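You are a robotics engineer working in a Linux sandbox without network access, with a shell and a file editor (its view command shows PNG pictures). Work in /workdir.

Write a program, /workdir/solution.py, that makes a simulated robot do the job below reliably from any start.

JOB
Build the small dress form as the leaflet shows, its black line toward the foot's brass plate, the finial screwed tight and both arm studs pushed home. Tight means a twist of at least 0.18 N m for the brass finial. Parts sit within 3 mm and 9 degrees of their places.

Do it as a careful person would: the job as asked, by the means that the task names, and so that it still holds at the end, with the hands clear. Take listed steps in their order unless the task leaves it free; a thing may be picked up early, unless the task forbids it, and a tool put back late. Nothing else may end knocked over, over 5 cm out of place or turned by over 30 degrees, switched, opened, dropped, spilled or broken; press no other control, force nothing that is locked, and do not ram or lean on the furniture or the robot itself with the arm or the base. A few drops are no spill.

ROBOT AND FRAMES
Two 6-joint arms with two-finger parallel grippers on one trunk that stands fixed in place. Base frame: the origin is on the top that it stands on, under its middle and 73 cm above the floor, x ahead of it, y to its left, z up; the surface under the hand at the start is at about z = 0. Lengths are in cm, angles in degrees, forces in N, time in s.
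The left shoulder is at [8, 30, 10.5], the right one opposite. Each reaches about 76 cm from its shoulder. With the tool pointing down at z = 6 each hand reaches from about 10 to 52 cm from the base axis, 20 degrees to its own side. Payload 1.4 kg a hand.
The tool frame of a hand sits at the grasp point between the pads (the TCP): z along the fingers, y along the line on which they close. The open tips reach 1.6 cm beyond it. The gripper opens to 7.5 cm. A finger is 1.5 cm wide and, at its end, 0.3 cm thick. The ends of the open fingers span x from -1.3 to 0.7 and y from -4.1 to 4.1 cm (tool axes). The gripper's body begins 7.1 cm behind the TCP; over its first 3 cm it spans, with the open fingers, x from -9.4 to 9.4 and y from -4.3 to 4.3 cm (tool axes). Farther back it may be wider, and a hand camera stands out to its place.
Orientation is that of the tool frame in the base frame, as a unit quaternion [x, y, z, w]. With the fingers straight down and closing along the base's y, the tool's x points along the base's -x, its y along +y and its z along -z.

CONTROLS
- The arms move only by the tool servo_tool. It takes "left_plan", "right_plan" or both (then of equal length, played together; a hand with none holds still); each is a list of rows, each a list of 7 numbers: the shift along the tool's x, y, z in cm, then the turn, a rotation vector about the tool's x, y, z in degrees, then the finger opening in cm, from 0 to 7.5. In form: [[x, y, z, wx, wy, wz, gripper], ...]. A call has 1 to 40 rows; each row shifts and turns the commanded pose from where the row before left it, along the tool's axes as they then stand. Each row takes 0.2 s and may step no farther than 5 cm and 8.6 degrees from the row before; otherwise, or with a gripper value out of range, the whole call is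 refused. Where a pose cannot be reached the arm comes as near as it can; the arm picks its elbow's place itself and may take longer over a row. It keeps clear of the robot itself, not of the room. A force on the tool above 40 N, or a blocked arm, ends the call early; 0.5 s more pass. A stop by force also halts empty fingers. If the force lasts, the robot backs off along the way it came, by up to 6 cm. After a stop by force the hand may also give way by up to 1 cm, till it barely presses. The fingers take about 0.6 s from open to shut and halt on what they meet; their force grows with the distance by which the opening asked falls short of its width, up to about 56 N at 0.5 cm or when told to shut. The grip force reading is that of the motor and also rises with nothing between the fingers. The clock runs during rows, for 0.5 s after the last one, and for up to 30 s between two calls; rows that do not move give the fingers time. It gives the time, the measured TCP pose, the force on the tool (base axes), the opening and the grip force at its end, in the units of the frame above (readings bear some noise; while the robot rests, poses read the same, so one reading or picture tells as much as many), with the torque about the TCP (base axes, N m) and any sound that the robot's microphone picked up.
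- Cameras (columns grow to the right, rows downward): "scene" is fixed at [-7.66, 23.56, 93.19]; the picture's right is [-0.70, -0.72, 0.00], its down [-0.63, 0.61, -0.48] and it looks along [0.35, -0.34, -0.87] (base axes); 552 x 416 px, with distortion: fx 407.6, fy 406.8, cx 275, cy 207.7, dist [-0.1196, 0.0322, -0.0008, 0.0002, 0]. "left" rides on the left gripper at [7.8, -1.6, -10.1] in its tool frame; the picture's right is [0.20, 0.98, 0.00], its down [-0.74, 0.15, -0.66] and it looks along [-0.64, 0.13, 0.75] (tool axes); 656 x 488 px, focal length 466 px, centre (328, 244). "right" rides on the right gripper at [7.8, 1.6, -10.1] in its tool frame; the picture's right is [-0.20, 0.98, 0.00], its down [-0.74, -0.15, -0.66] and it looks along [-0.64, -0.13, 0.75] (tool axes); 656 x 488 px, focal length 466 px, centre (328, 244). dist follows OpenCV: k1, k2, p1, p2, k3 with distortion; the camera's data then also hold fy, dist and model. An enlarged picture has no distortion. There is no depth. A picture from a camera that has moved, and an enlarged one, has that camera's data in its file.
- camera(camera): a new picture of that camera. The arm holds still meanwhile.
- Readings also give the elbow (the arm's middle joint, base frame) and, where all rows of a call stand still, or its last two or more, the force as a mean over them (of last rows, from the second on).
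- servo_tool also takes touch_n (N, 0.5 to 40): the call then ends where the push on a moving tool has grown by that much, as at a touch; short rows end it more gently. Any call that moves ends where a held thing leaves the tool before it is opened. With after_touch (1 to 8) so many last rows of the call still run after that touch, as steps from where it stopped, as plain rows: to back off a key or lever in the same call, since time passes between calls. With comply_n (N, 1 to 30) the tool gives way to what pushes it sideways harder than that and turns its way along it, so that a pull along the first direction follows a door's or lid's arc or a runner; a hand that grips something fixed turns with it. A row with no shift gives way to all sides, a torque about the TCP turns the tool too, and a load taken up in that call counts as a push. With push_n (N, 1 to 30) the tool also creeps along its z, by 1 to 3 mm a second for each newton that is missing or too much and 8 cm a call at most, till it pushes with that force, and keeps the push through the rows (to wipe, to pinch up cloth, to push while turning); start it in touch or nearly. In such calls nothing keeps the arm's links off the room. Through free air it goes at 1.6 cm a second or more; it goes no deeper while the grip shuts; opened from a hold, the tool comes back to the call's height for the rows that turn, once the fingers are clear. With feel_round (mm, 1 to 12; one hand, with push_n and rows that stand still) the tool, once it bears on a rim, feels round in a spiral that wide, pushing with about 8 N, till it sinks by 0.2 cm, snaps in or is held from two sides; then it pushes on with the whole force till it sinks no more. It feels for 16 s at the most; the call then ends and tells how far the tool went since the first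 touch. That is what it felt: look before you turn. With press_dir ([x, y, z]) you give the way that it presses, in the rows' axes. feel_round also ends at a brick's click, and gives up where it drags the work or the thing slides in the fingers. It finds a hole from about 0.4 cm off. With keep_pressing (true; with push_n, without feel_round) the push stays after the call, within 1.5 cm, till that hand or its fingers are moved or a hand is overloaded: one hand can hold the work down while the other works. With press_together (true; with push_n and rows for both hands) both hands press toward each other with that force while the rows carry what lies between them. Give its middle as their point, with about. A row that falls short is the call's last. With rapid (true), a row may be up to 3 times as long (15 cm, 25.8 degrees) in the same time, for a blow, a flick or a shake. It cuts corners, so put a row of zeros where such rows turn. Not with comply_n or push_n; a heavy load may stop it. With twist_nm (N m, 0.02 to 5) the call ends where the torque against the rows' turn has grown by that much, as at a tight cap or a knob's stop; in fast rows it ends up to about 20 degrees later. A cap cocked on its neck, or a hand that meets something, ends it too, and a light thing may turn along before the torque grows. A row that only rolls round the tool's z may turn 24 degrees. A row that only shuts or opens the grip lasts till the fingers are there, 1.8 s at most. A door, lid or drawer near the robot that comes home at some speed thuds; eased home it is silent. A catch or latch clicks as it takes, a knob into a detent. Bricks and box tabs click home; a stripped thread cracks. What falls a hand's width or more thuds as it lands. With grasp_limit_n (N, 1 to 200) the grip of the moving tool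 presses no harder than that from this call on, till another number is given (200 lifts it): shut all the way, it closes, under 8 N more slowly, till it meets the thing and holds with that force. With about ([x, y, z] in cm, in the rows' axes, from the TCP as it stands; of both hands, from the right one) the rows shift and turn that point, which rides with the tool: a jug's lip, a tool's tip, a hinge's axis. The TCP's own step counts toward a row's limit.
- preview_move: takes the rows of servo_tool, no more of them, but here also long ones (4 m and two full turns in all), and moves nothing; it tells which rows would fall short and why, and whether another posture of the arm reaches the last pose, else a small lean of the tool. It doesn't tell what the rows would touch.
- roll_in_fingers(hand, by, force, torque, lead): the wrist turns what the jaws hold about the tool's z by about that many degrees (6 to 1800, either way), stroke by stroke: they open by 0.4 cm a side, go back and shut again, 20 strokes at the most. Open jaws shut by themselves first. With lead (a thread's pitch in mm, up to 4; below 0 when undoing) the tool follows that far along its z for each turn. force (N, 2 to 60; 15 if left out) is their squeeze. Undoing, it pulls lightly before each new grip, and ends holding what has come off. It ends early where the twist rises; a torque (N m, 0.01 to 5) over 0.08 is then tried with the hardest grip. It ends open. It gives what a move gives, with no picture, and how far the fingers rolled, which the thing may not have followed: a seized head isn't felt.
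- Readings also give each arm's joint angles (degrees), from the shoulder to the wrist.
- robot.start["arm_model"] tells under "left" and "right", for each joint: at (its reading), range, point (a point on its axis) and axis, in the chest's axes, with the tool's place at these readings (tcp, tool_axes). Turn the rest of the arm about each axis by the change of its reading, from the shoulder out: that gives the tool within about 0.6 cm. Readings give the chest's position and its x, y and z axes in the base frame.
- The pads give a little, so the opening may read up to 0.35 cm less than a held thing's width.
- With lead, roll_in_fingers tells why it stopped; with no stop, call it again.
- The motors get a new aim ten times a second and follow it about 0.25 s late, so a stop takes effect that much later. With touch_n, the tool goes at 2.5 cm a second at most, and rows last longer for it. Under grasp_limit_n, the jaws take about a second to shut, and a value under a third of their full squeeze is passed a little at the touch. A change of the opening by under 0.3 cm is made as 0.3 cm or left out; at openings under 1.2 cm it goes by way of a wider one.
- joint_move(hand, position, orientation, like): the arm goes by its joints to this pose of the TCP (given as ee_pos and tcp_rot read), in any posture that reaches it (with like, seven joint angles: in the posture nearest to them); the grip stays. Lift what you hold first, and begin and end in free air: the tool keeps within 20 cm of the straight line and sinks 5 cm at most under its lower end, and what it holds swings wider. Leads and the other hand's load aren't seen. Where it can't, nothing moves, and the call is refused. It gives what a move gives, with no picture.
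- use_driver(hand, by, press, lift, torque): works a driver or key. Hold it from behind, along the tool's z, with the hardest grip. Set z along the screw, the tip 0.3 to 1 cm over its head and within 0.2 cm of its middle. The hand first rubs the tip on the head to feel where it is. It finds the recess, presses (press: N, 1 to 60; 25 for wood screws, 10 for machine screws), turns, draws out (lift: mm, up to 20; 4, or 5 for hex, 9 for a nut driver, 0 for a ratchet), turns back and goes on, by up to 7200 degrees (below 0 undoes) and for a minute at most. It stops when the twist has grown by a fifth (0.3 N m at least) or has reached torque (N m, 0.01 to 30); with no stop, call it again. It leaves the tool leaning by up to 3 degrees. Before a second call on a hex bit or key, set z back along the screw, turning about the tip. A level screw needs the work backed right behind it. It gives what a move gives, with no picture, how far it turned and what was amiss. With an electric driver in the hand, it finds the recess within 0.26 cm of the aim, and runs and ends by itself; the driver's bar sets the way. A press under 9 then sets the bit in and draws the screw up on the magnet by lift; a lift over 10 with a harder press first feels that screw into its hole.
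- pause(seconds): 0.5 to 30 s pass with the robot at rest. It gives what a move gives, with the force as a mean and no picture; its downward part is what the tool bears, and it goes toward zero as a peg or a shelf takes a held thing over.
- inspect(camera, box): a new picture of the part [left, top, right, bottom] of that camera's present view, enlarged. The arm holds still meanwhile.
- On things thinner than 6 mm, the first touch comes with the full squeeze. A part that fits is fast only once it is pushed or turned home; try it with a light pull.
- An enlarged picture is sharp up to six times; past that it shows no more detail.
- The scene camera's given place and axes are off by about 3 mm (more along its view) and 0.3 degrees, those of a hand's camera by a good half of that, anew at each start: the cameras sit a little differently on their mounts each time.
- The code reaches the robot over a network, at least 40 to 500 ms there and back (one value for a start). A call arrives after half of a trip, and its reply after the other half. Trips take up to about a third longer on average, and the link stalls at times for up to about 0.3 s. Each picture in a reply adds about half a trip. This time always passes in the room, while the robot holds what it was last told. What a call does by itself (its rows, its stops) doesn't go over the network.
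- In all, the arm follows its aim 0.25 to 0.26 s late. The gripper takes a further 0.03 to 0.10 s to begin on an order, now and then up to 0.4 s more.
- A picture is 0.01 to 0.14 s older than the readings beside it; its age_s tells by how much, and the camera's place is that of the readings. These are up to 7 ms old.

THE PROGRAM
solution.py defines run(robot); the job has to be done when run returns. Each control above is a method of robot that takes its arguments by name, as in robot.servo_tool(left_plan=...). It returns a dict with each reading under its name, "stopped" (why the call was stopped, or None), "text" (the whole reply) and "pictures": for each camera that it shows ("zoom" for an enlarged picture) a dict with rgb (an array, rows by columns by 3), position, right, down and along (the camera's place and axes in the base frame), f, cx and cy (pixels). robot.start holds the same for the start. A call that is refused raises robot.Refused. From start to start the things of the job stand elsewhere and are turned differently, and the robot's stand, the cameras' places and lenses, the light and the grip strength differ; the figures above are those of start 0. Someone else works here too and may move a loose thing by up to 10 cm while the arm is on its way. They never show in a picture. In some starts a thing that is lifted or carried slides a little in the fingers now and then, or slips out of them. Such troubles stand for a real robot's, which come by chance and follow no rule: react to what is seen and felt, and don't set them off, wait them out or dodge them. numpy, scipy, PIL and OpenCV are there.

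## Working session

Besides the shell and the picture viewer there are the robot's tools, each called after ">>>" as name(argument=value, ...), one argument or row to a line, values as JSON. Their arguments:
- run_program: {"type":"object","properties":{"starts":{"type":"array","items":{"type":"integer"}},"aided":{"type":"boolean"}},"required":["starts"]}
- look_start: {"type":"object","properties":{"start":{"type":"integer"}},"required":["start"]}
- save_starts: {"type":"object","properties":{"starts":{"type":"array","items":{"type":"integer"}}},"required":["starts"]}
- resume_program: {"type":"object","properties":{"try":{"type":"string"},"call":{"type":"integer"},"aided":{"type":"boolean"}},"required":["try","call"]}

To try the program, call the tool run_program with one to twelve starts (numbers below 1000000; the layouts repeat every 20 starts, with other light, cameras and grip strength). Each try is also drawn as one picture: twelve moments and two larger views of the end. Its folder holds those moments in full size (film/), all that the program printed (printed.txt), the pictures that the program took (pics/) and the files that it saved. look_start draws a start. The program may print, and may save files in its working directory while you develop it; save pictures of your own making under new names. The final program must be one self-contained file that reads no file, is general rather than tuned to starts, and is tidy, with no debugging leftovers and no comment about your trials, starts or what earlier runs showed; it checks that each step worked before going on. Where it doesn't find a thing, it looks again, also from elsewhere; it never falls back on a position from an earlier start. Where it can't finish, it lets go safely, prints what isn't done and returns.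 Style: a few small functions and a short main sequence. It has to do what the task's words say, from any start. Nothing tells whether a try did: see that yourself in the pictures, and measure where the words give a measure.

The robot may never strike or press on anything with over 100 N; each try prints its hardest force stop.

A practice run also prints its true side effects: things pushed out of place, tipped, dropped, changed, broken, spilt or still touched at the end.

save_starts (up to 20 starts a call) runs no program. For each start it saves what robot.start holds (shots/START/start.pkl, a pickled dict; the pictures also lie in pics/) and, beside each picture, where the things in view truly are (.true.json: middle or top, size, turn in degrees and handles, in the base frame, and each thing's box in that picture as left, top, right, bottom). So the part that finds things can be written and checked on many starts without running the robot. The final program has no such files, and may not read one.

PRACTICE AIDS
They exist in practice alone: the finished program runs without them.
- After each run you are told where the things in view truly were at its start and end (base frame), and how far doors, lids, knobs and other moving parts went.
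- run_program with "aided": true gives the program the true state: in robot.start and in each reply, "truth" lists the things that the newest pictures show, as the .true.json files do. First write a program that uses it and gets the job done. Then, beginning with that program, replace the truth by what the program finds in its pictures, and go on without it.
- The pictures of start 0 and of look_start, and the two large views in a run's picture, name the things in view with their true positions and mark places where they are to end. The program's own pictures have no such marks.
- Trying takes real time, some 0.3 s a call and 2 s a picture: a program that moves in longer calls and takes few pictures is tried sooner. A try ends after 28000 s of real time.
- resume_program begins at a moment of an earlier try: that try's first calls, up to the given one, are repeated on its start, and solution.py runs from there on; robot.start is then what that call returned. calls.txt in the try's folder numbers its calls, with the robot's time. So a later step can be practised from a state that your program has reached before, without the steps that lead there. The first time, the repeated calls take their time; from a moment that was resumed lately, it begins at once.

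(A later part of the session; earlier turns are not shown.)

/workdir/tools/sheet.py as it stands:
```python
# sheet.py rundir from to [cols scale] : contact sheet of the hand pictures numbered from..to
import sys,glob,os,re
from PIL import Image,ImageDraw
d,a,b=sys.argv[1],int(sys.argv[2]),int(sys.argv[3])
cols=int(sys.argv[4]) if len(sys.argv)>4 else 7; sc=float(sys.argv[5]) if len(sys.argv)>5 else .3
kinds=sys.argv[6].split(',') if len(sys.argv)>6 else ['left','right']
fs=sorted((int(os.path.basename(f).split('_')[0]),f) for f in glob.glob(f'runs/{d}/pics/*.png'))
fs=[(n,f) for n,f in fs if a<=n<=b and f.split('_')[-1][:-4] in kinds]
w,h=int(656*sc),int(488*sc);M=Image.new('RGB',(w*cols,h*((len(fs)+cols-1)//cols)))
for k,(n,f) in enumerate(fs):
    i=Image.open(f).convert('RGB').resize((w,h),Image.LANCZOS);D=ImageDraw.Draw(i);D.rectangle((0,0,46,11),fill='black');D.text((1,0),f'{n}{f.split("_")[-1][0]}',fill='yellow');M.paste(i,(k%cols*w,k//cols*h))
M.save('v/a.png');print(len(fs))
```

View /workdir/v/a.png

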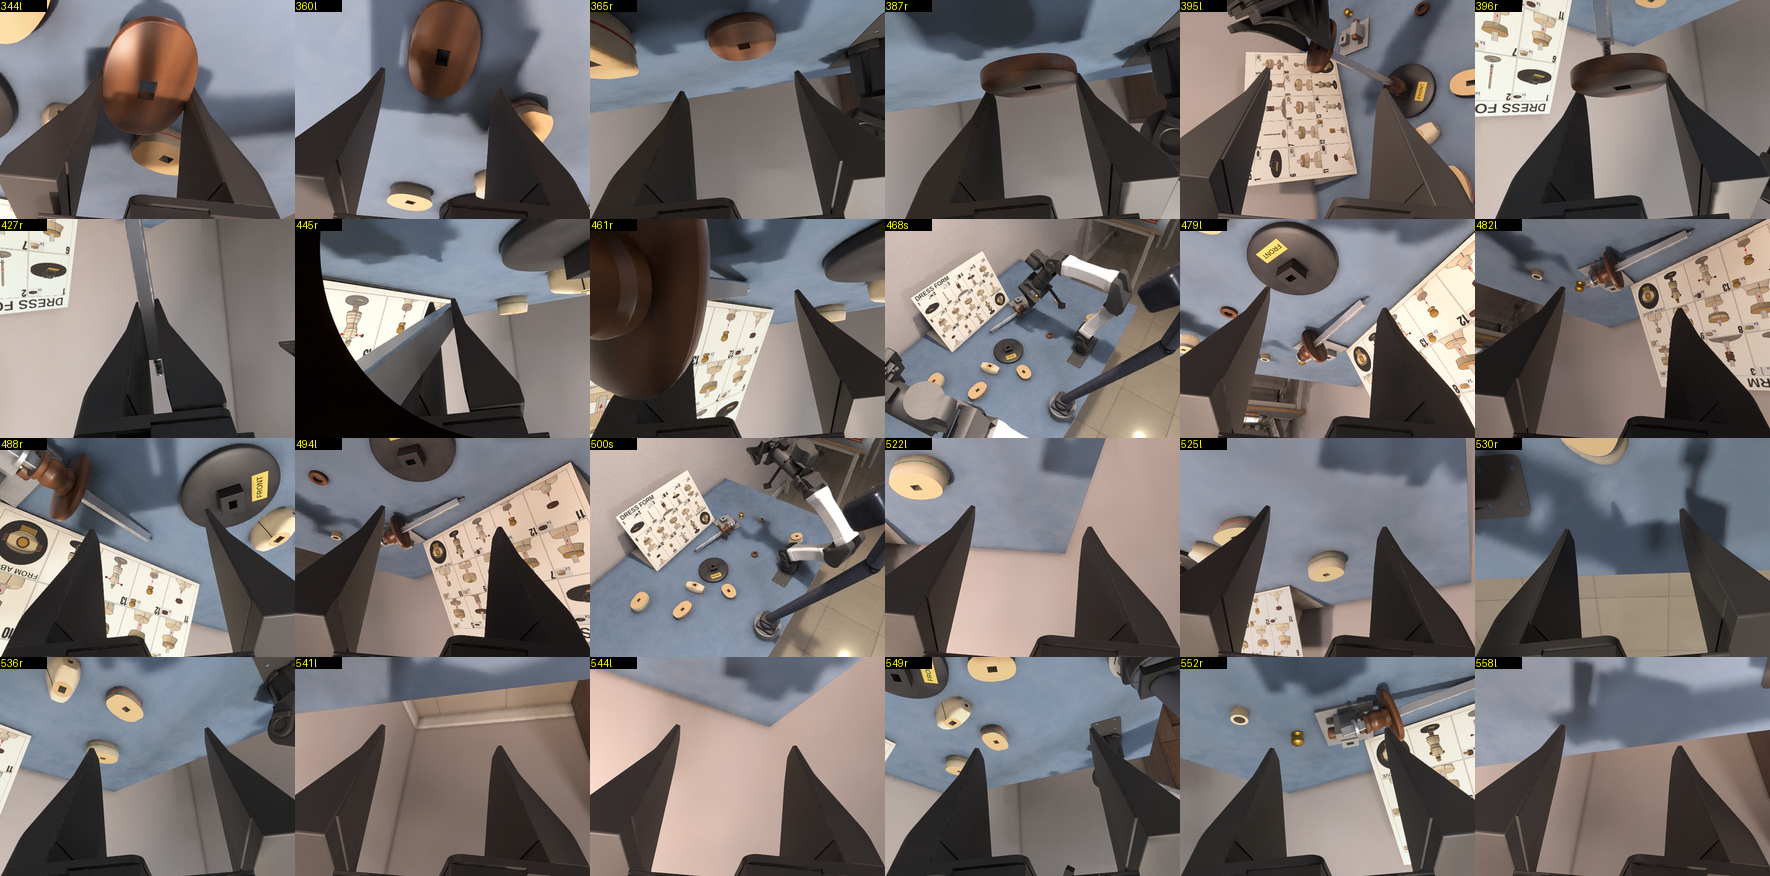

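```bash
cd /workdir && for s in 244 245 248; do tail -1 runs/066_start$s/calls.txt; echo; done; python3 tools/sheet.py 066_start244 1880 2340 9 .3; cp v/a.png v/b.png;  python3 tools/sheet.py 066_start248 1780 2200 9 .3
```

```text
2338 3572.4 s servo_tool

2339 3014.1 s servo_tool

2160 2639.4 s servo_tool

36
29
```

View /workdir/v/b.png

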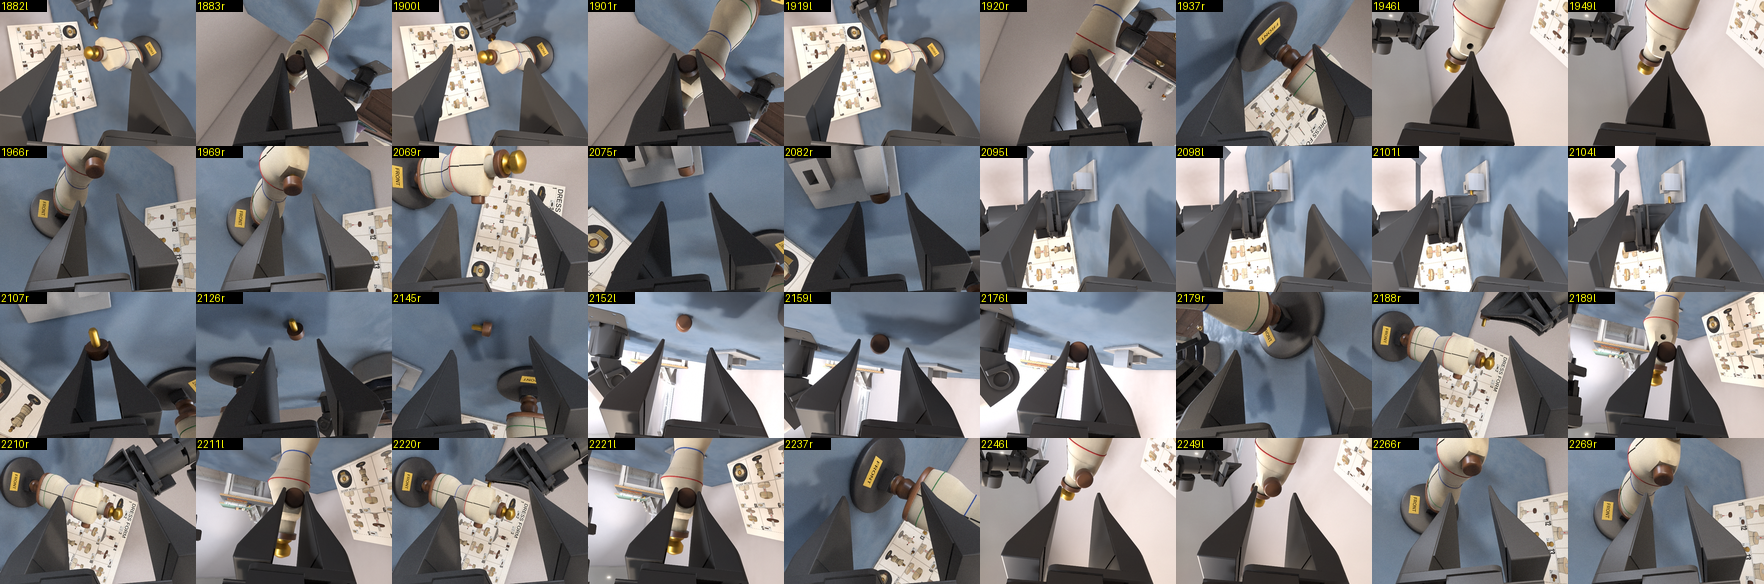

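View /workdir/v/a.png

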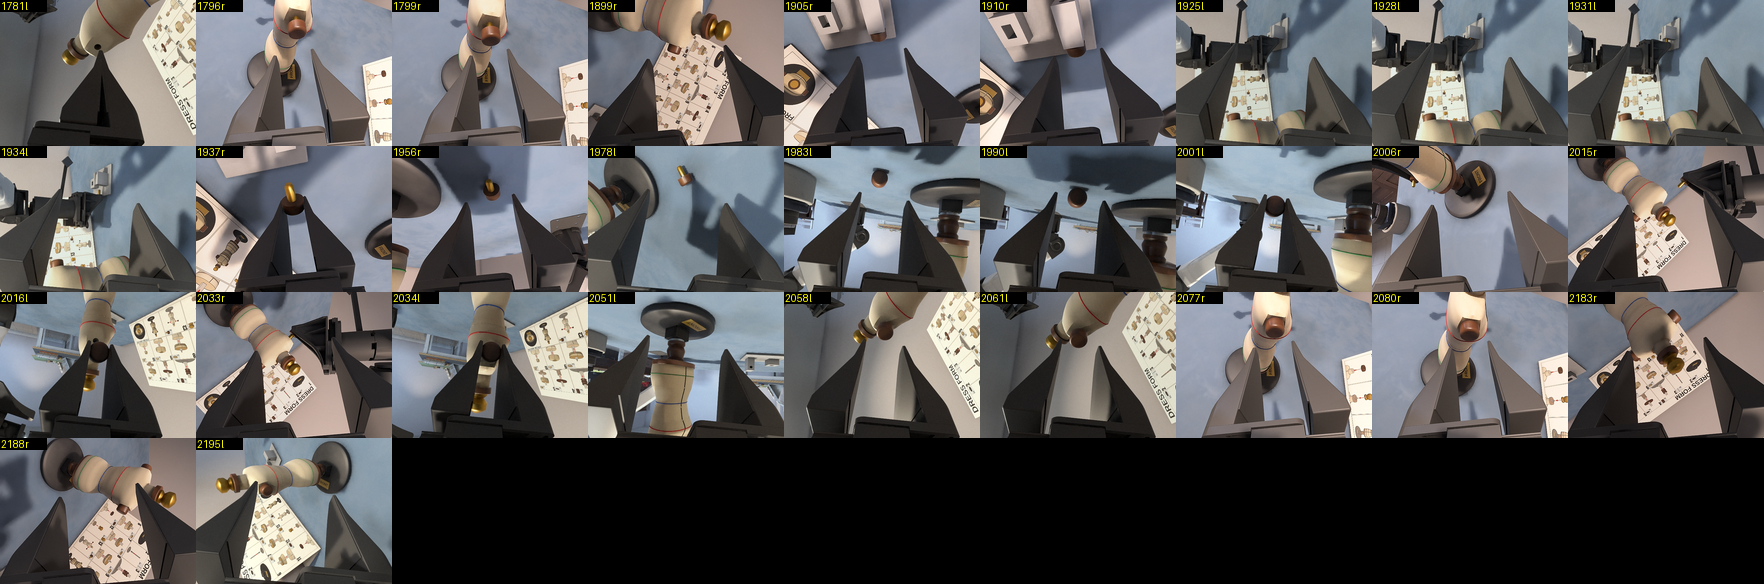

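```bash
cd /workdir; cat src/survey.py src/dv.py tools/off.py tools/b.sh; sed -n 1,173p src/see.py
```

```text
# ---------------------------------------------------------------- looking round

STANDING = ("foot", "holder", *LOOSE)
NEIGHBOURHOOD = np.array([(x, y, 1.7) for x in range(-15, 16, 3) for y in range(-15, 16, 3) if np.hypot(x, y) < 15])


class Missing(Trouble):
    """A search of the whole table has not turned a thing up."""


def clear_in(view, points):
    """Whether a view shows the table all round each point."""
    around = points[:, None] + [(x, y, 0) for x in (-3, 0, 3) for y in (-3, 0, 3)]
    return view.shows(around.reshape(-1, 3)).reshape(-1, 9).all(1)


class Search:
    """Looks for things, each given with what rides on it; meanwhile the arms keep off the places not yet seen."""

    def __init__(self, cell, groups, likely=TABLE_CELLS, tipped=()):
        self.cell, self.groups, self.seen = cell, groups, []
        self.unseen = self.likely = likely
        self.kinds = [*((name, 0) for name in STANDING), *tipped]
        self.meshes = {**MESHES, **{name: joined(group) for name, group in groups.items()}}

    @property
    def missing(self):
        return [name for name in self.groups if name not in self.cell.places]

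    def forget(self, names):
        for member in [member for name in names for member in self.groups[name]]:
            self.cell.places.pop(member, None)

    def enter(self, view, names, seen, steep=0.0):
        """Add a view's sightings to those so far, and give each thing the best one that no other has claimed."""
        places = self.cell.places
        self.forget(names)
        for name, found in sightings(view, places, self.meshes, self.kinds):
            if found.score > 0.48 and unit(view.eye - found.pose[:3, 3])[2] > steep:
                seen.append((name, found))
                dev_log("seen", name, found.score, found.pose[:3, 3], quiet=True)  #dev
        for name, found in sorted(seen, key=lambda item: -item[1].score):
            place = perch(places, name, middle_of(name, found.pose)) @ settled(name, found.pose)
            if name in names and name not in places and free_space(places, middle_of(name, place)) > 0.35:
                put(places, self.groups[name], place)

    def cross_off(self, done):
        self.unseen = self.unseen[~done & (free_space(self.cell.places, self.unseen) > 0.25)]
        roomy = (free_space(self.cell.places, self.unseen) > 4) & (free_space({}, self.unseen) > 12)
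        tops = np.where(roomy & any("column" in self.groups[name] for name in self.missing), 26, 3)
        for arm in self.cell.arms:
            arm.hazards = np.c_[self.unseen[:, :2], tops] if self.missing else []

    def from_above(self):
        shown = self.cell.scene.shows(self.unseen)
        if shown.any():
            self.enter(self.cell.overview(self.unseen[shown]), self.groups, self.seen)
        self.cross_off(clear_in(self.cell.scene, self.unseen))

    def from_above_again(self, rounds=3):
        for _ in range(rounds):
            if self.missing:
                for arm in self.cell.arms:
                    stand_aside(arm, self.cell.scene.eye, self.unseen[~self.cell.scene.shows(self.unseen)])
                self.from_above()

    def from_hands(self, looks=24):
        for look in range(looks):
            if not self.missing:
                return
            arm = self.cell.arms[look // 2 % 2]
            rest(arm.other)
            tools = viewpoints(arm)
            among = cdist(self.unseen, [place[:3, 3] for place in arm.places.values()]).min(1, initial=99)
            worth = np.exp(-among / 15) / (1 + 4 * self.cell.scene.shows(self.unseen))
            tools = tools[np.argsort(in_frame(arm, tools, self.unseen, steep=0.55) @ worth)[-20:]]
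            hidden = [behind_things(arm.places, eye, self.unseen, ()) for eye in (tools @ arm.mount)[:, :3, 3]]
            covered = in_frame(arm, tools, self.unseen, steep=0.55) > hidden
            if not covered.any():
                self.unseen = self.unseen if look % 4 else self.likely
                continue
            best = (covered @ worth).argmax()
            arm.travel(tools[best])
            arm.jaws(7.5)
            self.enter(arm.look(), self.missing, [], steep=0.42)
            dev_log("hand search", arm.hand, len(self.unseen), covered[best].sum(), self.missing, quiet=True)  #dev
            self.cross_off(covered[best])


def survey(cell):
    """Find everything and calibrate both arms."""
    if "leaflet" not in cell.places:
        leaflet = find_leaflet(cell.scene)
        if leaflet.score < 0.5:
            raise Trouble("cannot find the leaflet")
        cell.places["leaflet"] = leaflet.pose
    hunt = Search(cell, {name: {name: np.eye(4), **(RACKED if name == "holder" else {})} for name in STANDING})
    hunt.from_above()
    for arm in cell.arms:
        if arm.mount is None and arm.width > 7:
            arm.anchor()
            rise(arm)
    hunt.from_above_again()
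    dev_log("missing", hunt.missing, quiet=True)  #dev
    if len(hunt.missing) == len(STANDING):
        raise Trouble("cannot find any of the parts")
    for arm in cell.arms:
        if arm.doubt:
            rest(arm.other)
            calibrate(arm)
    hunt.from_hands()
    if hunt.missing:
        raise Missing("cannot find: " + ", ".join(hunt.missing))
    corners = [place[:2, 3] for place in cell.places.values()] + [base[:2] for base in BASE.values()]
    cell.top, cell.holder_place = cv2.convexHull(np.array(corners, "f4")), cell.places["holder"]


def company(places, name):
    """The things that sit together with this one on the holder or the foot, each as it sits on the first."""
    group = [name]
    for carrier, members in (("holder", RACKED), ("foot", (*SEATS, *STUDS))):
        if carrier in places:
            offsets = {other: (places[other] - places[carrier])[:3, 3] for other in members if other in places}
            riders = [other for other, (x, y, z) in offsets.items()
                      if np.hypot(x, y) < 5.8 and z > (0.6 if other == "column" and pitch_of(places[other]) < 45 else 3.2)]
            group = [carrier, *riders] if name in (carrier, *riders) else group
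    return {member: inv(places[group[0]]) @ places[member] for member in group}


def put(places, group, place):
    places.update({member: place @ at for member, at in group.items()})


def find_again(cell, name):
    """Look for a thing that has left its place, nearby first."""
    group = company(cell.places, name)
    name, before = next(iter(group)), {member: cell.places[member] for member in group}
    tipped = [(name, pitch) for pitch in PITCHES[name] if 0 < pitch < 180 + (name in (*cell.fallen, *STUDS))]
    try:
        for near, looks in ((before[name][:3, 3] * [1, 1, 0] + NEIGHBOURHOOD, 6), (TABLE_CELLS, 20)):
            for arm in cell.arms:
                stand_aside(arm, cell.scene.eye, near)
            hunt = Search(cell, {name: group}, near, tipped)
            hunt.forget([name])
            hunt.from_above()
            hunt.from_hands(looks)
            if not hunt.missing:
                if pitch_of(cell.places[name]) > 45:
                    cell.fallen.add(name)
                if name == "holder" and name not in cell.fallen:
                    cell.holder_place = cell.places[name]
                dev_log("found again", name, cell.places[name][:3, 3], pitch_of(cell.places[name]))  #dev
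                return
        raise Missing(f"cannot find the {name}")
    finally:
        cell.places.update({**before, **cell.places})
        for arm in cell.arms:
            arm.hazards = []
import pickle,time
from PIL import Image
np.set_printoptions(precision=2,suppress=True,linewidth=200)
NAMES={'black foot':'foot','turned stem':'stem','brass finial':'finial','dress form leaflet':'leaflet','parts holder':'holder'}
def tname(t): return NAMES.get(t['name'],t['name'].replace(' section',''))
def tpose(t):
    n=tname(t);return pose(t['centre'],rot(2,t['yaw']))@pose([0,.2 if n=='bust' else 0,-t['size'][2]/2])
def truths(r): return {tname(t):tpose(t) for t in r.get('truth',[]) if 'stud' not in t['name']}
def tr(r,n): return [(t['centre'],t['yaw'],t['tilt']) for t in r.get('truth',[]) if tname(t)==n]
def extra(r): return [l for l in r['text'].split('\n') if not l.startswith(('left_','right_','chest','t:','left joints','right joints','stops so far'))]
def dev_reply(a):
    e=extra(a.reply)
    if e: dev_log('   !',a.hand,a.reply.get('t'),str(e)[:150],quiet='short' in str(e))
def proj(c,P):
    d=np.asarray(P,float)-c['position'];z=d@c['along'];x=d@c['right']/z;y=d@c['down']/z
    if 'dist' in c:
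        k=c['dist'];r2=x*x+y*y;g=1+k[0]*r2+k[1]*r2*r2;x,y=x*g,y*g
    return np.stack([c['cx']+c['f']*x,c['cy']+c.get('fy',c['f'])*y],-1),z
def snap(robot,name,cam,box=None,**extra):
    r=robot.camera(camera=cam) if box is None else robot.inspect(camera=cam,box=[int(b) for b in box])
    p=r['pictures'][cam if box is None else 'zoom']
    Image.fromarray(p['rgb']).save(name+'.png')
    pickle.dump(dict(cam={k:v for k,v in p.items() if k!='rgb'},r={k:v for k,v in r.items() if k!='pictures'},**extra),open(name+'.pkl','wb'))
    return r
def mount0(h):
    s=1 if h=='right' else -1
    M=np.array([[-.2*s,.98,0],[-.74,-.15*s,-.66],[-.64,-.13*s,.755]]).T
    return pose([7.8,1.6*s,-10.1],Rotation.from_matrix(M).as_matrix())
def draw(view,items,im=None,skip=None):
    im=view.rgb.copy() if im is None else im
    for mesh,P,col,*sk in items:
        pts=visible_outline(view,mesh,P,sk)[0]
        for u in view.project(pts): cv2.circle(im,tuple((u*16).round().astype(int)),14,col,-1,cv2.LINE_AA,4)
    return im
def label(im,s): cv2.putText(im,s,(4,22),0,0.7,(0,0,0),4);cv2.putText(im,s,(4,22),0,0.7,(255,255,0),2);return im
def dev_view(a,v): pass
def save_view(name,v,**extra):
    Image.fromarray(v.rgb).save(name+'.png',compress_level=1);pickle.dump(dict({k:x for k,x in v.__dict__.items() if k not in('rgb','blocked')},**extra),open(name+'.pkl','wb'))
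def load_view(name):
    v=View.__new__(View);v.__dict__.update(pickle.load(open(name+'.pkl','rb')));v.rgb=np.array(Image.open(name+'.png').convert('RGB'));v.blocked=None;return v
OPT=[]
def dev_options(o): OPT.append(sorted(o,key=lambda x:-x[1].score))
def fmt(a): return f'{a:.2f}' if isinstance(a,(float,np.floating)) else str(a)
def dev_log(*a,quiet=False):
    s=' '.join(map(fmt,a));open('log.txt','a').write(s+'\n')
    if not quiet and str(a[0]) not in('sight',' cost','mount'): print(s)
PV=["every row is in reach"]
def dev_preview(a,r):
    k=''.join(c for c in r['text'] if not c.isdigit())
    if k not in PV: PV.append(k);print('PREVIEW',{k:v for k,v in r.items() if k not in('truth',)})
NF=[0]
def dev_fit(view,name,f,mesh=None,skip=None):
    NF[0]+=1;im=view.rgb.copy();pts=visible_outline(view,mesh or MESHES[name],f.pose,skip or (name,))[0]
    for u in view.project(pts): cv2.circle(im,tuple((u*16).round().astype(int)),12,(255,0,255),-1,cv2.LINE_AA,4)
    Image.fromarray(label(im[::-1,::-1].copy(),f'{NF[0]} {name} {f.score:.2f}')).save(f'f{NF[0]:03}.jpg',quality=88)
TRUE={};RAW={};CALLS=[0];STATE=None
class Spy:
    def __init__(s,robot): s.r=robot;s.start=robot.start;s.Refused=robot.Refused;s.note(robot.start)
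    def note(s,r):
        TRUE.update(truths(r));RAW.update({tname(t):t for t in r.get('truth',[])})
    def __getattr__(s,k):
        def g(**kw):
            CALLS[0]+=1;r=getattr(s.r,k)(**kw);s.note(r);return r
        return g
KEEP=('errors','mount','given_mount','held','hold','load','weight','bias','force','command','posture','opening','barred','doubt')
def checkpoint(c,tag):
    st=dict(calls=CALLS[0],cell={k:v for k,v in c.__dict__.items() if k not in('robot','left','right','arms','scene')},arms=[{k:getattr(a,k) for k in KEEP} for a in c.arms],reply={k:v for k,v in c.left.reply.items() if k!='pictures'})
    pickle.dump(st,open(f'ck_{tag.replace(" ","_")}.pkl','wb'));dev_log('CK',tag,CALLS[0],c.left.reply['t'],quiet=True)
def start(robot):
    r=Spy(robot)
    if STATE is None: return Cell(r)
    import base64;S=[pickle.loads(base64.b64decode(x)) for x in STATE.split()];S=[x for x in S if np.abs(np.r_[x['reply']['left_ee_pos'],x['reply']['right_ee_pos']]-np.r_[robot.start['left_ee_pos'],robot.start['right_ee_pos']]).max()<.5]
    if not S:
        assert robot.start['t']<1;return Cell(r)
    st=S[0];CALLS[0]=st['calls'];r.start=st['reply'];c=Cell(r)
    c.places.update(st['cell'].pop('places'));c.__dict__.update(st['cell'])
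    for a,d in zip(c.arms,st['arms']): a.doubt=0;a.__dict__.update(d)
    return c
def truly(c,*names,cams=('scene','right','left')):
    o={}
    for cam in cams:
        for t in c.robot.camera(camera=cam).get('truth',[]):
            if tname(t) in names: o.setdefault(tname(t),(t['centre'],t['yaw'],t['tilt']))
        if len(o)==len(names): break
    return o
def true_studs(c):
    if not RAW: return
    T=[t for cam in ('right','left') for t in c.robot.camera(camera=cam).get('truth',[])];S=[t for t in T if tname(t)=='shoulder']
    if S: return sorted({(*((np.array(t['centre'])-S[0]['centre'])@rot(2,S[0]['yaw'])).round(2).tolist(),t['tilt']) for t in T if 'stud' in t['name'] and t['centre'][2]>10}),S[0]['centre'],S[0]['tilt']
NT=[0]
def dev_trouble(c,t):
    import traceback
    NT[0]+=1;dev_log('TROUBLE',NT[0],CALLS[0],c.left.reply['t'],t,'<',' '.join(f.name for f in traceback.extract_tb(t.__traceback__)[1:]))
    for cam in('scene','left','right'): snap(c.robot,f't{NT[0]}{cam}',cam)
    if NT[0]>=MAXT: raise SystemExit
MAXT=14
def dev_end(c): pass
exec(open('/workdir/tools/d2.py').read())
class Fake:
    class Refused(Exception): pass
    def __init__(s,reply): s.start=reply
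def offcell(v):
    c=Cell.__new__(Cell);c.robot=Fake(v.reply);c.places={}
    c.left,c.right=c.arms=[Arm(c.robot,h,c.places) for h in('left','right')];c.left.other,c.right.other=c.right,c.left
    v.blocked=c.blocked;c.scene=v;return c
def setview(c,v):
    for a in c.arms: a.reply=v.reply
    v.blocked=c.blocked
S18=[21,22,23,24,25,26,27,28,30,31,32,35]
def closeup(v,n,P,size=330,half=None,text=None,mesh=None):
    pts,al,_=visible_outline(v,mesh or MESHES[n],P,(n,));u=v.project(pts);m=(u.min(0)+u.max(0))/2;h=half or np.ptp(u,axis=0).max()*.6;z=size/2/h
    im=cv2.warpAffine(v.rgb,np.c_[z*np.eye(2),size/2-z*m],(size,size),flags=cv2.INTER_CUBIC)
    e=Edges(v,pts,1,45);cl=e.nearest(e.project(pts),e.normals(pts,al),max(.04,.7/e.scale))[1]
    for p,c_ in zip((u-m)*z+size/2,cl): cv2.circle(im,tuple((p*16).round().astype(int)),12,(0,255,0) if c_>.35 else (255,0,0),-1,cv2.LINE_AA,4)
    return label(im,text or n)
def handviews(s,h):
    ds=[load(f[:-4]) for f in sorted(glob.glob(f'runs/016_start{s}/{h}??.pkl'))]
    rep={}
    for k in('left','right'):
        T=forward(k,np.array([25 if k=='left' else -25,-50,120,10,0,0.]));rep.update({k+'_ee_pos':T[:3,3],k+'_tcp_rot':Rotation.from_matrix(T[:3,:3]).as_quat(),k+'_grip_width':7.5})
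    v=View(ds[0]['cam']);v.reply=rep;c=offcell(v);a=getattr(c,h);c.places.update(ds[0]['places']);V=[]
    for d in ds:
        T=d['read'];a.reply=dict(rep,**{h+'_ee_pos':T[:3,3],h+'_tcp_rot':Rotation.from_matrix(T[:3,:3]).as_quat()})
        c.robot.camera=lambda camera:dict(pictures={h:d['cam']});V.append(a.look())
    return c,a,V
def layout(s):
    T={}
    for f in glob.glob(f'shots/{s}/pics/*.true.json'):
        j=json.load(open(f));T.update(truths(dict(truth=j if isinstance(j,list) else j['things'])))
    for f in glob.glob(f'runs/018_start{s+20}/m?.pkl'): T={**pickle.load(open(f,'rb'))['truth'],**T}
    for f in glob.glob(f'runs/016_start{s}/left00.pkl'): T={**pickle.load(open(f,'rb'))['places'],**T}
    if 'leaflet' not in T: T['leaflet']=upright((61.7,-17.1 if s==16 else -10.1,0),-89)
    return T
#!/bin/bash
# usage: b.sh xN [checkpoint.pkl ...]
cd /workdir; f=""; for m in kin shapes see arm world find calib survey hand plan job stud main; do [ -f src/$m.py ] && f="$f src/$m.py"; done
cat $f src/dv.py src/$1.py > solution.py; shift
if [ -n "$1" ]; then echo "STATE='$(for c in "$@"; do base64 -w0 $c; echo -n ' '; done)'" >> solution.py
for c in "$@"; do python3 -c "import pickle;print('$c call',pickle.load(open('$c','rb'))['calls'])"; done; fi
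python3 -c "import ast;ast.parse(open('solution.py').read())"


# ---------------------------------------------------------------- seeing

FAINT = 0.015
Fit = namedtuple("Fit", "pose score seen")


class View:
    """A picture, its camera's pose and what stands in its way."""

    def __init__(self, picture, blocked=None):
        axes = Rotation.from_matrix(np.c_[picture["right"], picture["down"], picture["along"]]).as_matrix()
        self.camera = pose(picture["position"], axes)
        self.rgb, self.blocked = picture["rgb"], blocked
        self.f, self.centre = picture["f"], np.array([picture["cx"], picture["cy"]]) - 0.5
        self.bend = picture.get("dist", (0, 0))

    @property
    def eye(self):
        return self.camera[:3, 3]

    def project(self, points):
        local = (points - self.eye) @ self.camera[:3, :3]
        flat = local[..., :2] / np.maximum(local[..., 2:], 0.1)
        square = np.minimum((flat**2).sum(-1, keepdims=True), 1.5)
        return self.centre + self.f * flat * (1 + self.bend[0] * square + self.bend[1] * square**2)

    def on_level(self, pixels, z):
        rays = np.c_[(pixels - self.centre) / self.f, np.ones(len(pixels))] @ self.camera[:3, :3].T
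        return self.eye + rays * (z - self.eye[2]) / np.minimum(rays[:, 2:], -1e-3)

    def scale(self, point):
        """Pixels per cm at a point."""
        return self.f / max((point - self.eye) @ self.camera[:3, 2], 1)

    def frames(self, points, margin=3):
        pixels = self.project(points)
        return ((pixels > margin) & (pixels < np.array(self.rgb.shape[1::-1]) - 1 - margin)).all(-1)

    def shows(self, points, skip=()):
        seen = self.frames(points)
        if seen.any():
            seen[seen] = sample(self.rgb, self.project(points[seen])).any(1)
        if self.blocked and seen.any():
            seen[seen] = ~self.blocked(self.eye, points[seen], skip)
        return seen


def sample(image, pixels):
    pixels = np.asarray(pixels, "f4")
    found = cv2.remap(image, pixels.reshape(len(pixels), -1, 2), None, cv2.INTER_LINEAR, borderMode=cv2.BORDER_CONSTANT)
    return found.reshape(pixels.shape[:-1] + image.shape[2:])


class Edges:
    """Colour gradients of a view round some points, at about a given number of pixels per cm."""

    def __init__(self, view, points, reach, detail):
        native = view.scale(points.mean(0))
        pixels, size = view.project(points), np.array(view.rgb.shape[1::-1])
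        self.corner = np.clip(pixels.min(0) - reach * native, 0, size - 40).astype(int)
        far = np.clip(pixels.max(0) + reach * native, self.corner + 40, size).astype(int)
        self.view, self.zoom, self.scale = view, min(detail / native, 1.0), min(detail, native)
        patch = view.rgb[self.corner[1]:far[1], self.corner[0]:far[0]].astype("f4")
        patch = cv2.GaussianBlur(cv2.resize(patch, None, fx=self.zoom, fy=self.zoom, interpolation=cv2.INTER_AREA), (0, 0), 1)
        level = cv2.GaussianBlur(patch.mean(2), (0, 0), 4)[..., None] + 30
        patch = patch @ np.array([[0.33, 1, -0.7], [0.33, 0, 1.4], [0.33, -1, -0.7]], "f4")
        self.dx, self.dy = (cv2.Sobel(patch, -1, k, 1 - k) / 8 / level for k in (1, 0))

    def project(self, points):
        return (self.view.project(points) - self.corner + 0.5) * self.zoom - 0.5

    def normals(self, points, along):
        step = self.project(points + 0.01 * along) - self.project(points)
        return step[:, ::-1] * [1, -1] / (np.linalg.norm(step, axis=1, keepdims=True) + 1e-12)

    @staticmethod
    def across(dx, dy, nx, ny):
        """The part of the gradient that runs clearly along a normal."""
        return np.maximum(np.linalg.norm(dx * nx + dy * ny, axis=-1) - np.linalg.norm(dx * ny - dy * nx, axis=-1), 0)

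    @cached_property
    def by_direction(self):
        maps = [self.across(self.dx, self.dy, np.cos(a), np.sin(a)).astype("f4") for a in np.arange(12) * np.pi / 12]
        maps = [m / (m + FAINT) for m in maps]
        return np.array([m - 0.7 * cv2.blur(m, (11, 11)) for m in maps])

    def slide(self, points, along, reach):
        """The shift in the picture that lays an outline best on the edges, with its score."""
        r = int(reach * self.scale) + 1
        maps = np.pad(self.by_direction, ((0, 0), (r, r), (r, r)))
        normals = self.normals(points, along)
        directions = np.round(np.arctan2(normals[:, 1], normals[:, 0]) * 12 / np.pi).astype(int) % 12
        pixels = np.clip(self.project(points).round(), 0, np.array(self.dx.shape[1::-1]) - 1).astype(int)
        score = sum(maps[k, y:y + 2 * r + 1, x:x + 2 * r + 1] for k, (x, y) in zip(directions, pixels)) / len(points)
        shifts = np.mgrid[-r:r + 1, -r:r + 1][::-1].reshape(2, -1).T
        score = score.ravel() * (1 - 0.1 * (shifts**2).sum(1) / r**2)
        return score.max(), shifts[score.argmax()]

    def nearest(self, pixels, normals, width):
        """For each outline point, how far along its normal the likeliest edge lies (cm) and how clear that is."""
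        steps = np.arange(-int(4 * width * self.scale) - 4, int(4 * width * self.scale) + 5) / 2
        at = pixels[:, None] + steps[:, None] * normals[:, None]
        slope = self.across(sample(self.dx, at), sample(self.dy, at), *normals.T[..., None, None])
        before, here, after = slope[:, :-2], slope[:, 1:-1], slope[:, 2:]
        offset = (steps[1:-1] + 0.25 * (after - before) / np.maximum(2 * here - before - after, 1e-9)) / self.scale
        clear = here / (here + FAINT) * (here > np.maximum(before, after)) * np.exp(-0.5 * (offset / width)**2)
        best = np.arange(len(pixels)), clear.argmax(1)
        return offset[best].clip(-1, 1), clear[best]


def nudge(place, pivot, step):
    """A pose shifted by step[:3] and turned by step[3:] about a point."""
    return pose(pivot + step[:3], turn(step[3:])) @ pose(-pivot) @ place


def visible_outline(view, mesh, place, skip, density=1.0):
    points, along = mesh.outline(apply(inv(place), view.eye)[0], int(density * mesh.count))
    points, along = apply(place, points), along @ place[:3, :3].T
    seen = view.shows(points, skip)
    return points[seen], along[seen], seen.sum() / max(len(seen), 1)


def search(view, mesh, guesses, reach, spread, skip=(), pivot=None, detail=12):
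    """Slide each guessed pose over the picture; returns (score, pose) for each, best first."""
    outlines = [(guess, *visible_outline(view, mesh, guess, skip, 0.6)[:2]) for guess in guesses]
    outlines = [outline for outline in outlines if len(outline[1]) >= 15]
    if not outlines:
        return []
    edges, found = Edges(view, np.vstack([outline[1] for outline in outlines]), reach + 0.5, detail), []
    for guess, points, along in outlines:
        score, shift = edges.slide(points, along, reach)
        middle = points.mean(0)
        about = middle if pivot is None else pivot
        moved = [apply(nudge(np.eye(4), about, step), middle)[0] for step in 0.01 * np.diag(spread)]
        moves = (edges.project(np.array(moved)) - edges.project(middle)).T / 0.01
        found.append((score, nudge(guess, about, np.linalg.pinv(moves) @ shift * spread)))
    return sorted(found, key=lambda item: -item[0])


def refine(views, mesh, guess, spread, skip=()):
    """Pull a pose onto the pictures' edges; spread is how far off it may be (cm and degrees, base axes)."""
    spread, state, pivot, place = np.array(spread, float), np.zeros(6), None, guess
    for detail, widths in ((12, (0.25, 0.2, 0.15, 0.1)), (30, (0.1, 0.07, 0.05)), (45, (0.04, 0.04, 0.04))):
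        sights = []
        for view in views:
            points, along, seen = visible_outline(view, mesh, place, skip)
            if len(points) >= 15:
                edges = Edges(view, points, 1, detail)
                sights.append((edges, apply(inv(place), points), edges.normals(points, along), seen))
                pivot = points.mean(0) if pivot is None else pivot
        if not sights:
            return Fit(guess, 0.0, 0.0)
        for width in widths:
            places = np.array([nudge(guess, pivot, s * spread) for s in state + 0.01 * np.eye(7, 6, -1)])
            stiffness, pull, scores = np.eye(6), -state, []
            for edges, local, normals, _ in sights:
                pixels = edges.project(apply(places, local))
                moves = ((pixels[1:] - pixels[0]) * normals).sum(-1).T / 0.01 / edges.scale
                offset, clear = edges.nearest(pixels[0], normals, max(width, 0.7 / edges.scale))
                weighed = moves.T * clear**2 * 60 / len(clear) / width**2
                stiffness, pull = stiffness + weighed @ moves, pull + weighed @ offset
                scores.append(clear)
            state = state + np.linalg.solve(stiffness, pull)
        place = nudge(guess, pivot, state * spread)
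    return Fit(place, np.concatenate(scores).mean(), max(sight[3] for sight in sights))


def fit(views, mesh, guesses, reach, spread, skip=(), **how):
    starts = search(views[0], mesh, guesses, reach, spread, skip, **how)
    fits = [refine(views, mesh, start, spread, skip) for score, start in starts[:3] if score > 0.75 * starts[0][0]]
    return max(fits, key=lambda found: found.score, default=Fit(guesses[0], 0.0, 0.0))
```

```bash
cd /workdir && cat src/calib.py; grep -n -A22 "^def tint\b\|^def tint(" src/find.py | head -60; grep -n "TINT" src/*.py | head; grep -n -i "stud" src/shapes.py src/find.py; cat runs/066_start246/pics/1766_right.json; sed -n 1,60p tools/d2.py | cut -c1-220
```

```text
# ---------------------------------------------------------------- calibration

ERROR_SPREAD = np.array([0.7, 0.7, 0.9, 2.5, 2.5, 2.5, 1.2, 0.8, 0.25])


def calibrate_mount(arm, views):
    """Where the camera really sits on the hand, from the open fingers in its pictures."""
    views = [copy(view) for view in views]
    for view in views:
        view.camera, view.blocked = arm.given_mount, lambda eye, points, skip: points[:, 2] < -5
    guesses = pose(np.outer([0, -0.3, 0.3, -0.6, 0.6], arm.given_mount[:3, 2]))
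    fingers = fit(views, Mesh(finger_solids(arm.width)), guesses, 0.7, (0.25, 0.25, 0.25, 0.02, 0.02, 0.02))
    dev_log("mount", arm.hand, fingers.score, fingers.pose[:3, 3])  #dev
    if fingers.score > 0.35:
        arm.mount = inv(fingers.pose) @ arm.given_mount


def sights_in(arm, view, covariance):
    """For each thing that a view shows well: the joint readings, points on the thing and where the camera has them."""
    view.camera = arm.tool_at(view.q) @ arm.mount
    maybe = [arm.errors, *RANDOM.multivariate_normal(arm.errors, covariance, 2 + int(np.trace(covariance)))]
    moves = np.array([view.camera @ inv(arm.tool_at(view.q, errors) @ arm.mount) for errors in maybe])
    for name in STANDING:
        place = arm.places.get(name)
        if name in arm.places and view.shows(apply(moves, place[:3, 3] + [0, 0, 1])[:, 0], (name, *RACKED)).any():
            group = company(arm.places, name)
            found = fit([view], joined(group), moves @ place, 2.5, (0.8, 0.8, 0.8, 2, 2, 4), group, detail=8)
            if found.score + 0.1 * (name in DIM_EDGED) > 0.55 and found.seen > 0.5:
                points = visible_outline(view, joined(group), found.pose, group, 0.1)[0]
                yield view.q, apply(place @ inv(found.pose), points), apply(inv(view.camera), points)


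def sight_miss(arm, errors, q, points, seen):
    expected = apply(inv(arm.tool_at(q, errors) @ arm.mount), points)
    miss = (expected - seen * expected[:, 2:] / seen[:, 2:])[:, :2] / (0.1 + 0.005 * seen[:, 2:])
    return miss.ravel() / np.sqrt(len(points))


def solve_errors(arm, sights):
    """Set the arm's errors to what most sights agree on; returns their covariance and the sights that agree."""
    def misses(errors, leeway):
        each = [sight_miss(arm, errors, *sight) for sight in sights]
        return np.concatenate([errors / ERROR_SPREAD] + [miss / (1 + miss @ miss / leeway**2)**0.4 for miss in each])

    for leeway in (10, 3):
        solution = least_squares(misses, arm.errors, args=(leeway,), ftol=1e-4)
        arm.errors = solution.x
    agreeing = [sight for sight in sights if np.linalg.norm(sight_miss(arm, arm.errors, *sight)) < 3]
    return inv(solution.jac.T @ solution.jac), agreeing


def viewpoints(arm, count=6000):
    """Tool poses, well clear of everything, from which the hand's camera looks at the table."""
    azimuth, out = RANDOM.uniform(-110, 110, count), RANDOM.uniform(12, 55, count)
    spots = (BASE[arm.hand] + rot(2, azimuth)[:, :, 0] * out[:, None]) * [1, 1, 0]
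    spots[:, 2] = RANDOM.uniform(9, 28, count)
    tools = tool_pose(spots, azimuth + RANDOM.uniform(-115, 115, count), RANDOM.uniform(-35, 45, count))
    return tools[arm.fits(tools, room=3, opening=7.5)]


def in_frame(arm, tools, points, steep=0.0):
    """For each tool pose and point, whether the hand's camera has the point in the open part of its picture."""
    cameras = tools @ arm.mount
    x, y, z = np.moveaxis(apply(inv(cameras), points), -1, 0)
    above = (cameras[:, 2, 3:] - points[:, 2]) / np.sqrt(x**2 + y**2 + z**2)
    return (np.abs(x) < 0.55 * z) & (y > -0.42 * z) & (y < -0.08 * z) & (z < 60) & (above > steep)


def calibrate(arm):
    """Find an arm's joint errors from hand pictures of the things at their known places."""
    arm.jaws(7.5)
    calibrate_mount(arm, [arm.look()])
    tools = viewpoints(arm, 20000)
    things = np.array([arm.places[name][:3, 3] for name in STANDING if name in arm.places])
    counts = in_frame(arm, tools, things, steep=0.5).sum(1)
    tools = tools[counts >= min(2, counts.max())]
    visited, views, sights, covariance = [arm.q], [], [], np.diag(ERROR_SPREAD**2)
    for _ in range(16):
        tool = tools[cdist(arm.joints(tools)[0], visited).min(1).argsort()[int(0.96 * len(tools))]]
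        visited.append(arm.joints(tool)[0])
        with suppress(OutOfReach):
            arm.travel(tool)
        views.append(arm.look())
        if len(views) == 2:
            calibrate_mount(arm, views)
        sights += sights_in(arm, views[-1], covariance)
        covariance, agreeing = solve_errors(arm, sights)
        dev_log("sight", arm.hand, len(sights), len(agreeing), arm.errors)  #dev
        if len(agreeing) >= 14 and len({tuple(sight[0]) for sight in agreeing}) >= 7:
            break
    if len(agreeing) < 6:
        raise Trouble(f"the {arm.hand} hand's camera does not make out the things on the table")
    arm.doubt = 0.0
17:def tint(rgb):
18-    return np.log(rgb + 5.0) @ np.array([[1 / 3, 1, -0.5], [1 / 3, 0, 1], [1 / 3, -1, -0.5]])
19-
20-
21-def table_tint(view):
22-    tints = tint(view.rgb[::8, ::8].reshape(-1, 3))
23-    tints = tints[tints[:, 0] > 4]
24-    return np.median(tints[tints[:, 1] <= np.percentile(tints[:, 1], 4) + 0.13], 0)
25-
26-
27-def upright(position, heading):
28-    return pose(np.asarray(position) * [1, 1, 0], rot(2, heading))
29-
30-
31-def spun(angle):
32-    """A turn about a thing's own axis."""
33-    return pose(rotation=rot(2, angle))
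34-
35-
36-def pitch_of(place):
37-    return np.degrees(np.arccos(place[..., 2, 2].clip(-1, 1)))
38-
39-
src/find.py:6:TINTS = {"foot": (-0.6, 0.3, 0), "holder": (-0.1, 0.25, 0), "stem": (-0.8, 0.63, -0.06), "neck": (-0.05, 0.25, 0),
src/find.py:9:TINT_SPREAD = np.array([0.3, 0.17, 0.065])
src/find.py:121:    return np.linalg.norm((tint(colour) - table_tint(view) - TINTS[name]) / TINT_SPREAD)
src/find.py:163:    tints, options = (tints / TINT_SPREAD).astype("f4"), []
src/main.py:167:                if np.linalg.norm((tints[0] - tints[1]) / TINT_SPREAD) < 0.5:
src/x12.py:12:    print(c.left.reply['t'],[(n,(c.places[n][:2,3]-T[n][:2,3]).round(1).tolist(),0 if n in ROUND else round(wrap(heading_of(c.places[n])-heading_of(T[n])))) for n in T if n in c.places and n in TINTS])
src/shapes.py:9:STUDS = ("stud 1", "stud 2")
src/shapes.py:91:# Where things sit: the stud holes in the shoulder, the parts in the holder and the parts on the foot.
src/shapes.py:92:STUD_HOLES = [sideways(heading, 4, 0, 1.28) for heading in (0, 180)]
src/shapes.py:93:RACKED = {"column": pose([0, 3, 0.85]), "stud 1": sideways(0, 0.45, -3.8, 4.05, 3),
src/shapes.py:94:          "stud 2": sideways(180, 0.45, -3.8, 4.05, 3)}
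src/shapes.py:111:    "shoulder": [section(11.4, 14.8, 4), *(apply(hole, HOLE) for hole in STUD_HOLES)],
src/shapes.py:117:    "stud": [turned([(1.6, 1.04), (2.4, 1.03), (2.62, 0.98), (2.75, 0.85), (2.8, 0.65)]),
src/shapes.py:121:SHAPES["stud 1"] = SHAPES["stud 2"] = SHAPES["stud"]
src/find.py:8:         **dict.fromkeys(LINED, (0.05, 0.55, 0.05)), **dict.fromkeys(STUDS, (-0.7, 0.68, 0))}
src/find.py:13:PITCHES = {**dict.fromkeys(BLOCKS, (0,)), **dict.fromkeys(LINED, (0, 180)), **dict.fromkeys(STUDS, (66, 90, 180)),
src/find.py:70:    plates = [plate for plate in ("foot", "holder") if plate in places and name in (*ROUND, *STUDS)]
src/find.py:146:    even = name in (*ROUND, *STUDS) and pitch % 180 == 0
{"position": [13.03, -16.79, 25.26], "right": [0.4277, -0.0032, 0.9039], "down": [0.6249, -0.7216, -0.2981], "along": [0.6533, 0.6923, -0.3065], "f": 466.3, "cx": 328.0, "cy": 244.0, "age_s": 0.033}import sys,glob,os,json;sys.path.insert(0,'/workdir/tools')
for f in ('kin','shapes','see','arm','world','find','calib','survey','hand','plan','job','stud','main','dv'):
    if os.path.exists(f'/workdir/src/{f}.py'): exec(compile(open(f'/workdir/src/{f}.py').read(),f'src/{f}.py','exec'))
from mont import mont
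def load(path):
    d=pickle.load(open(path+'.pkl','rb'));d['cam']['rgb']=np.array(Image.open(path+'.png').convert('RGB'));return d
```

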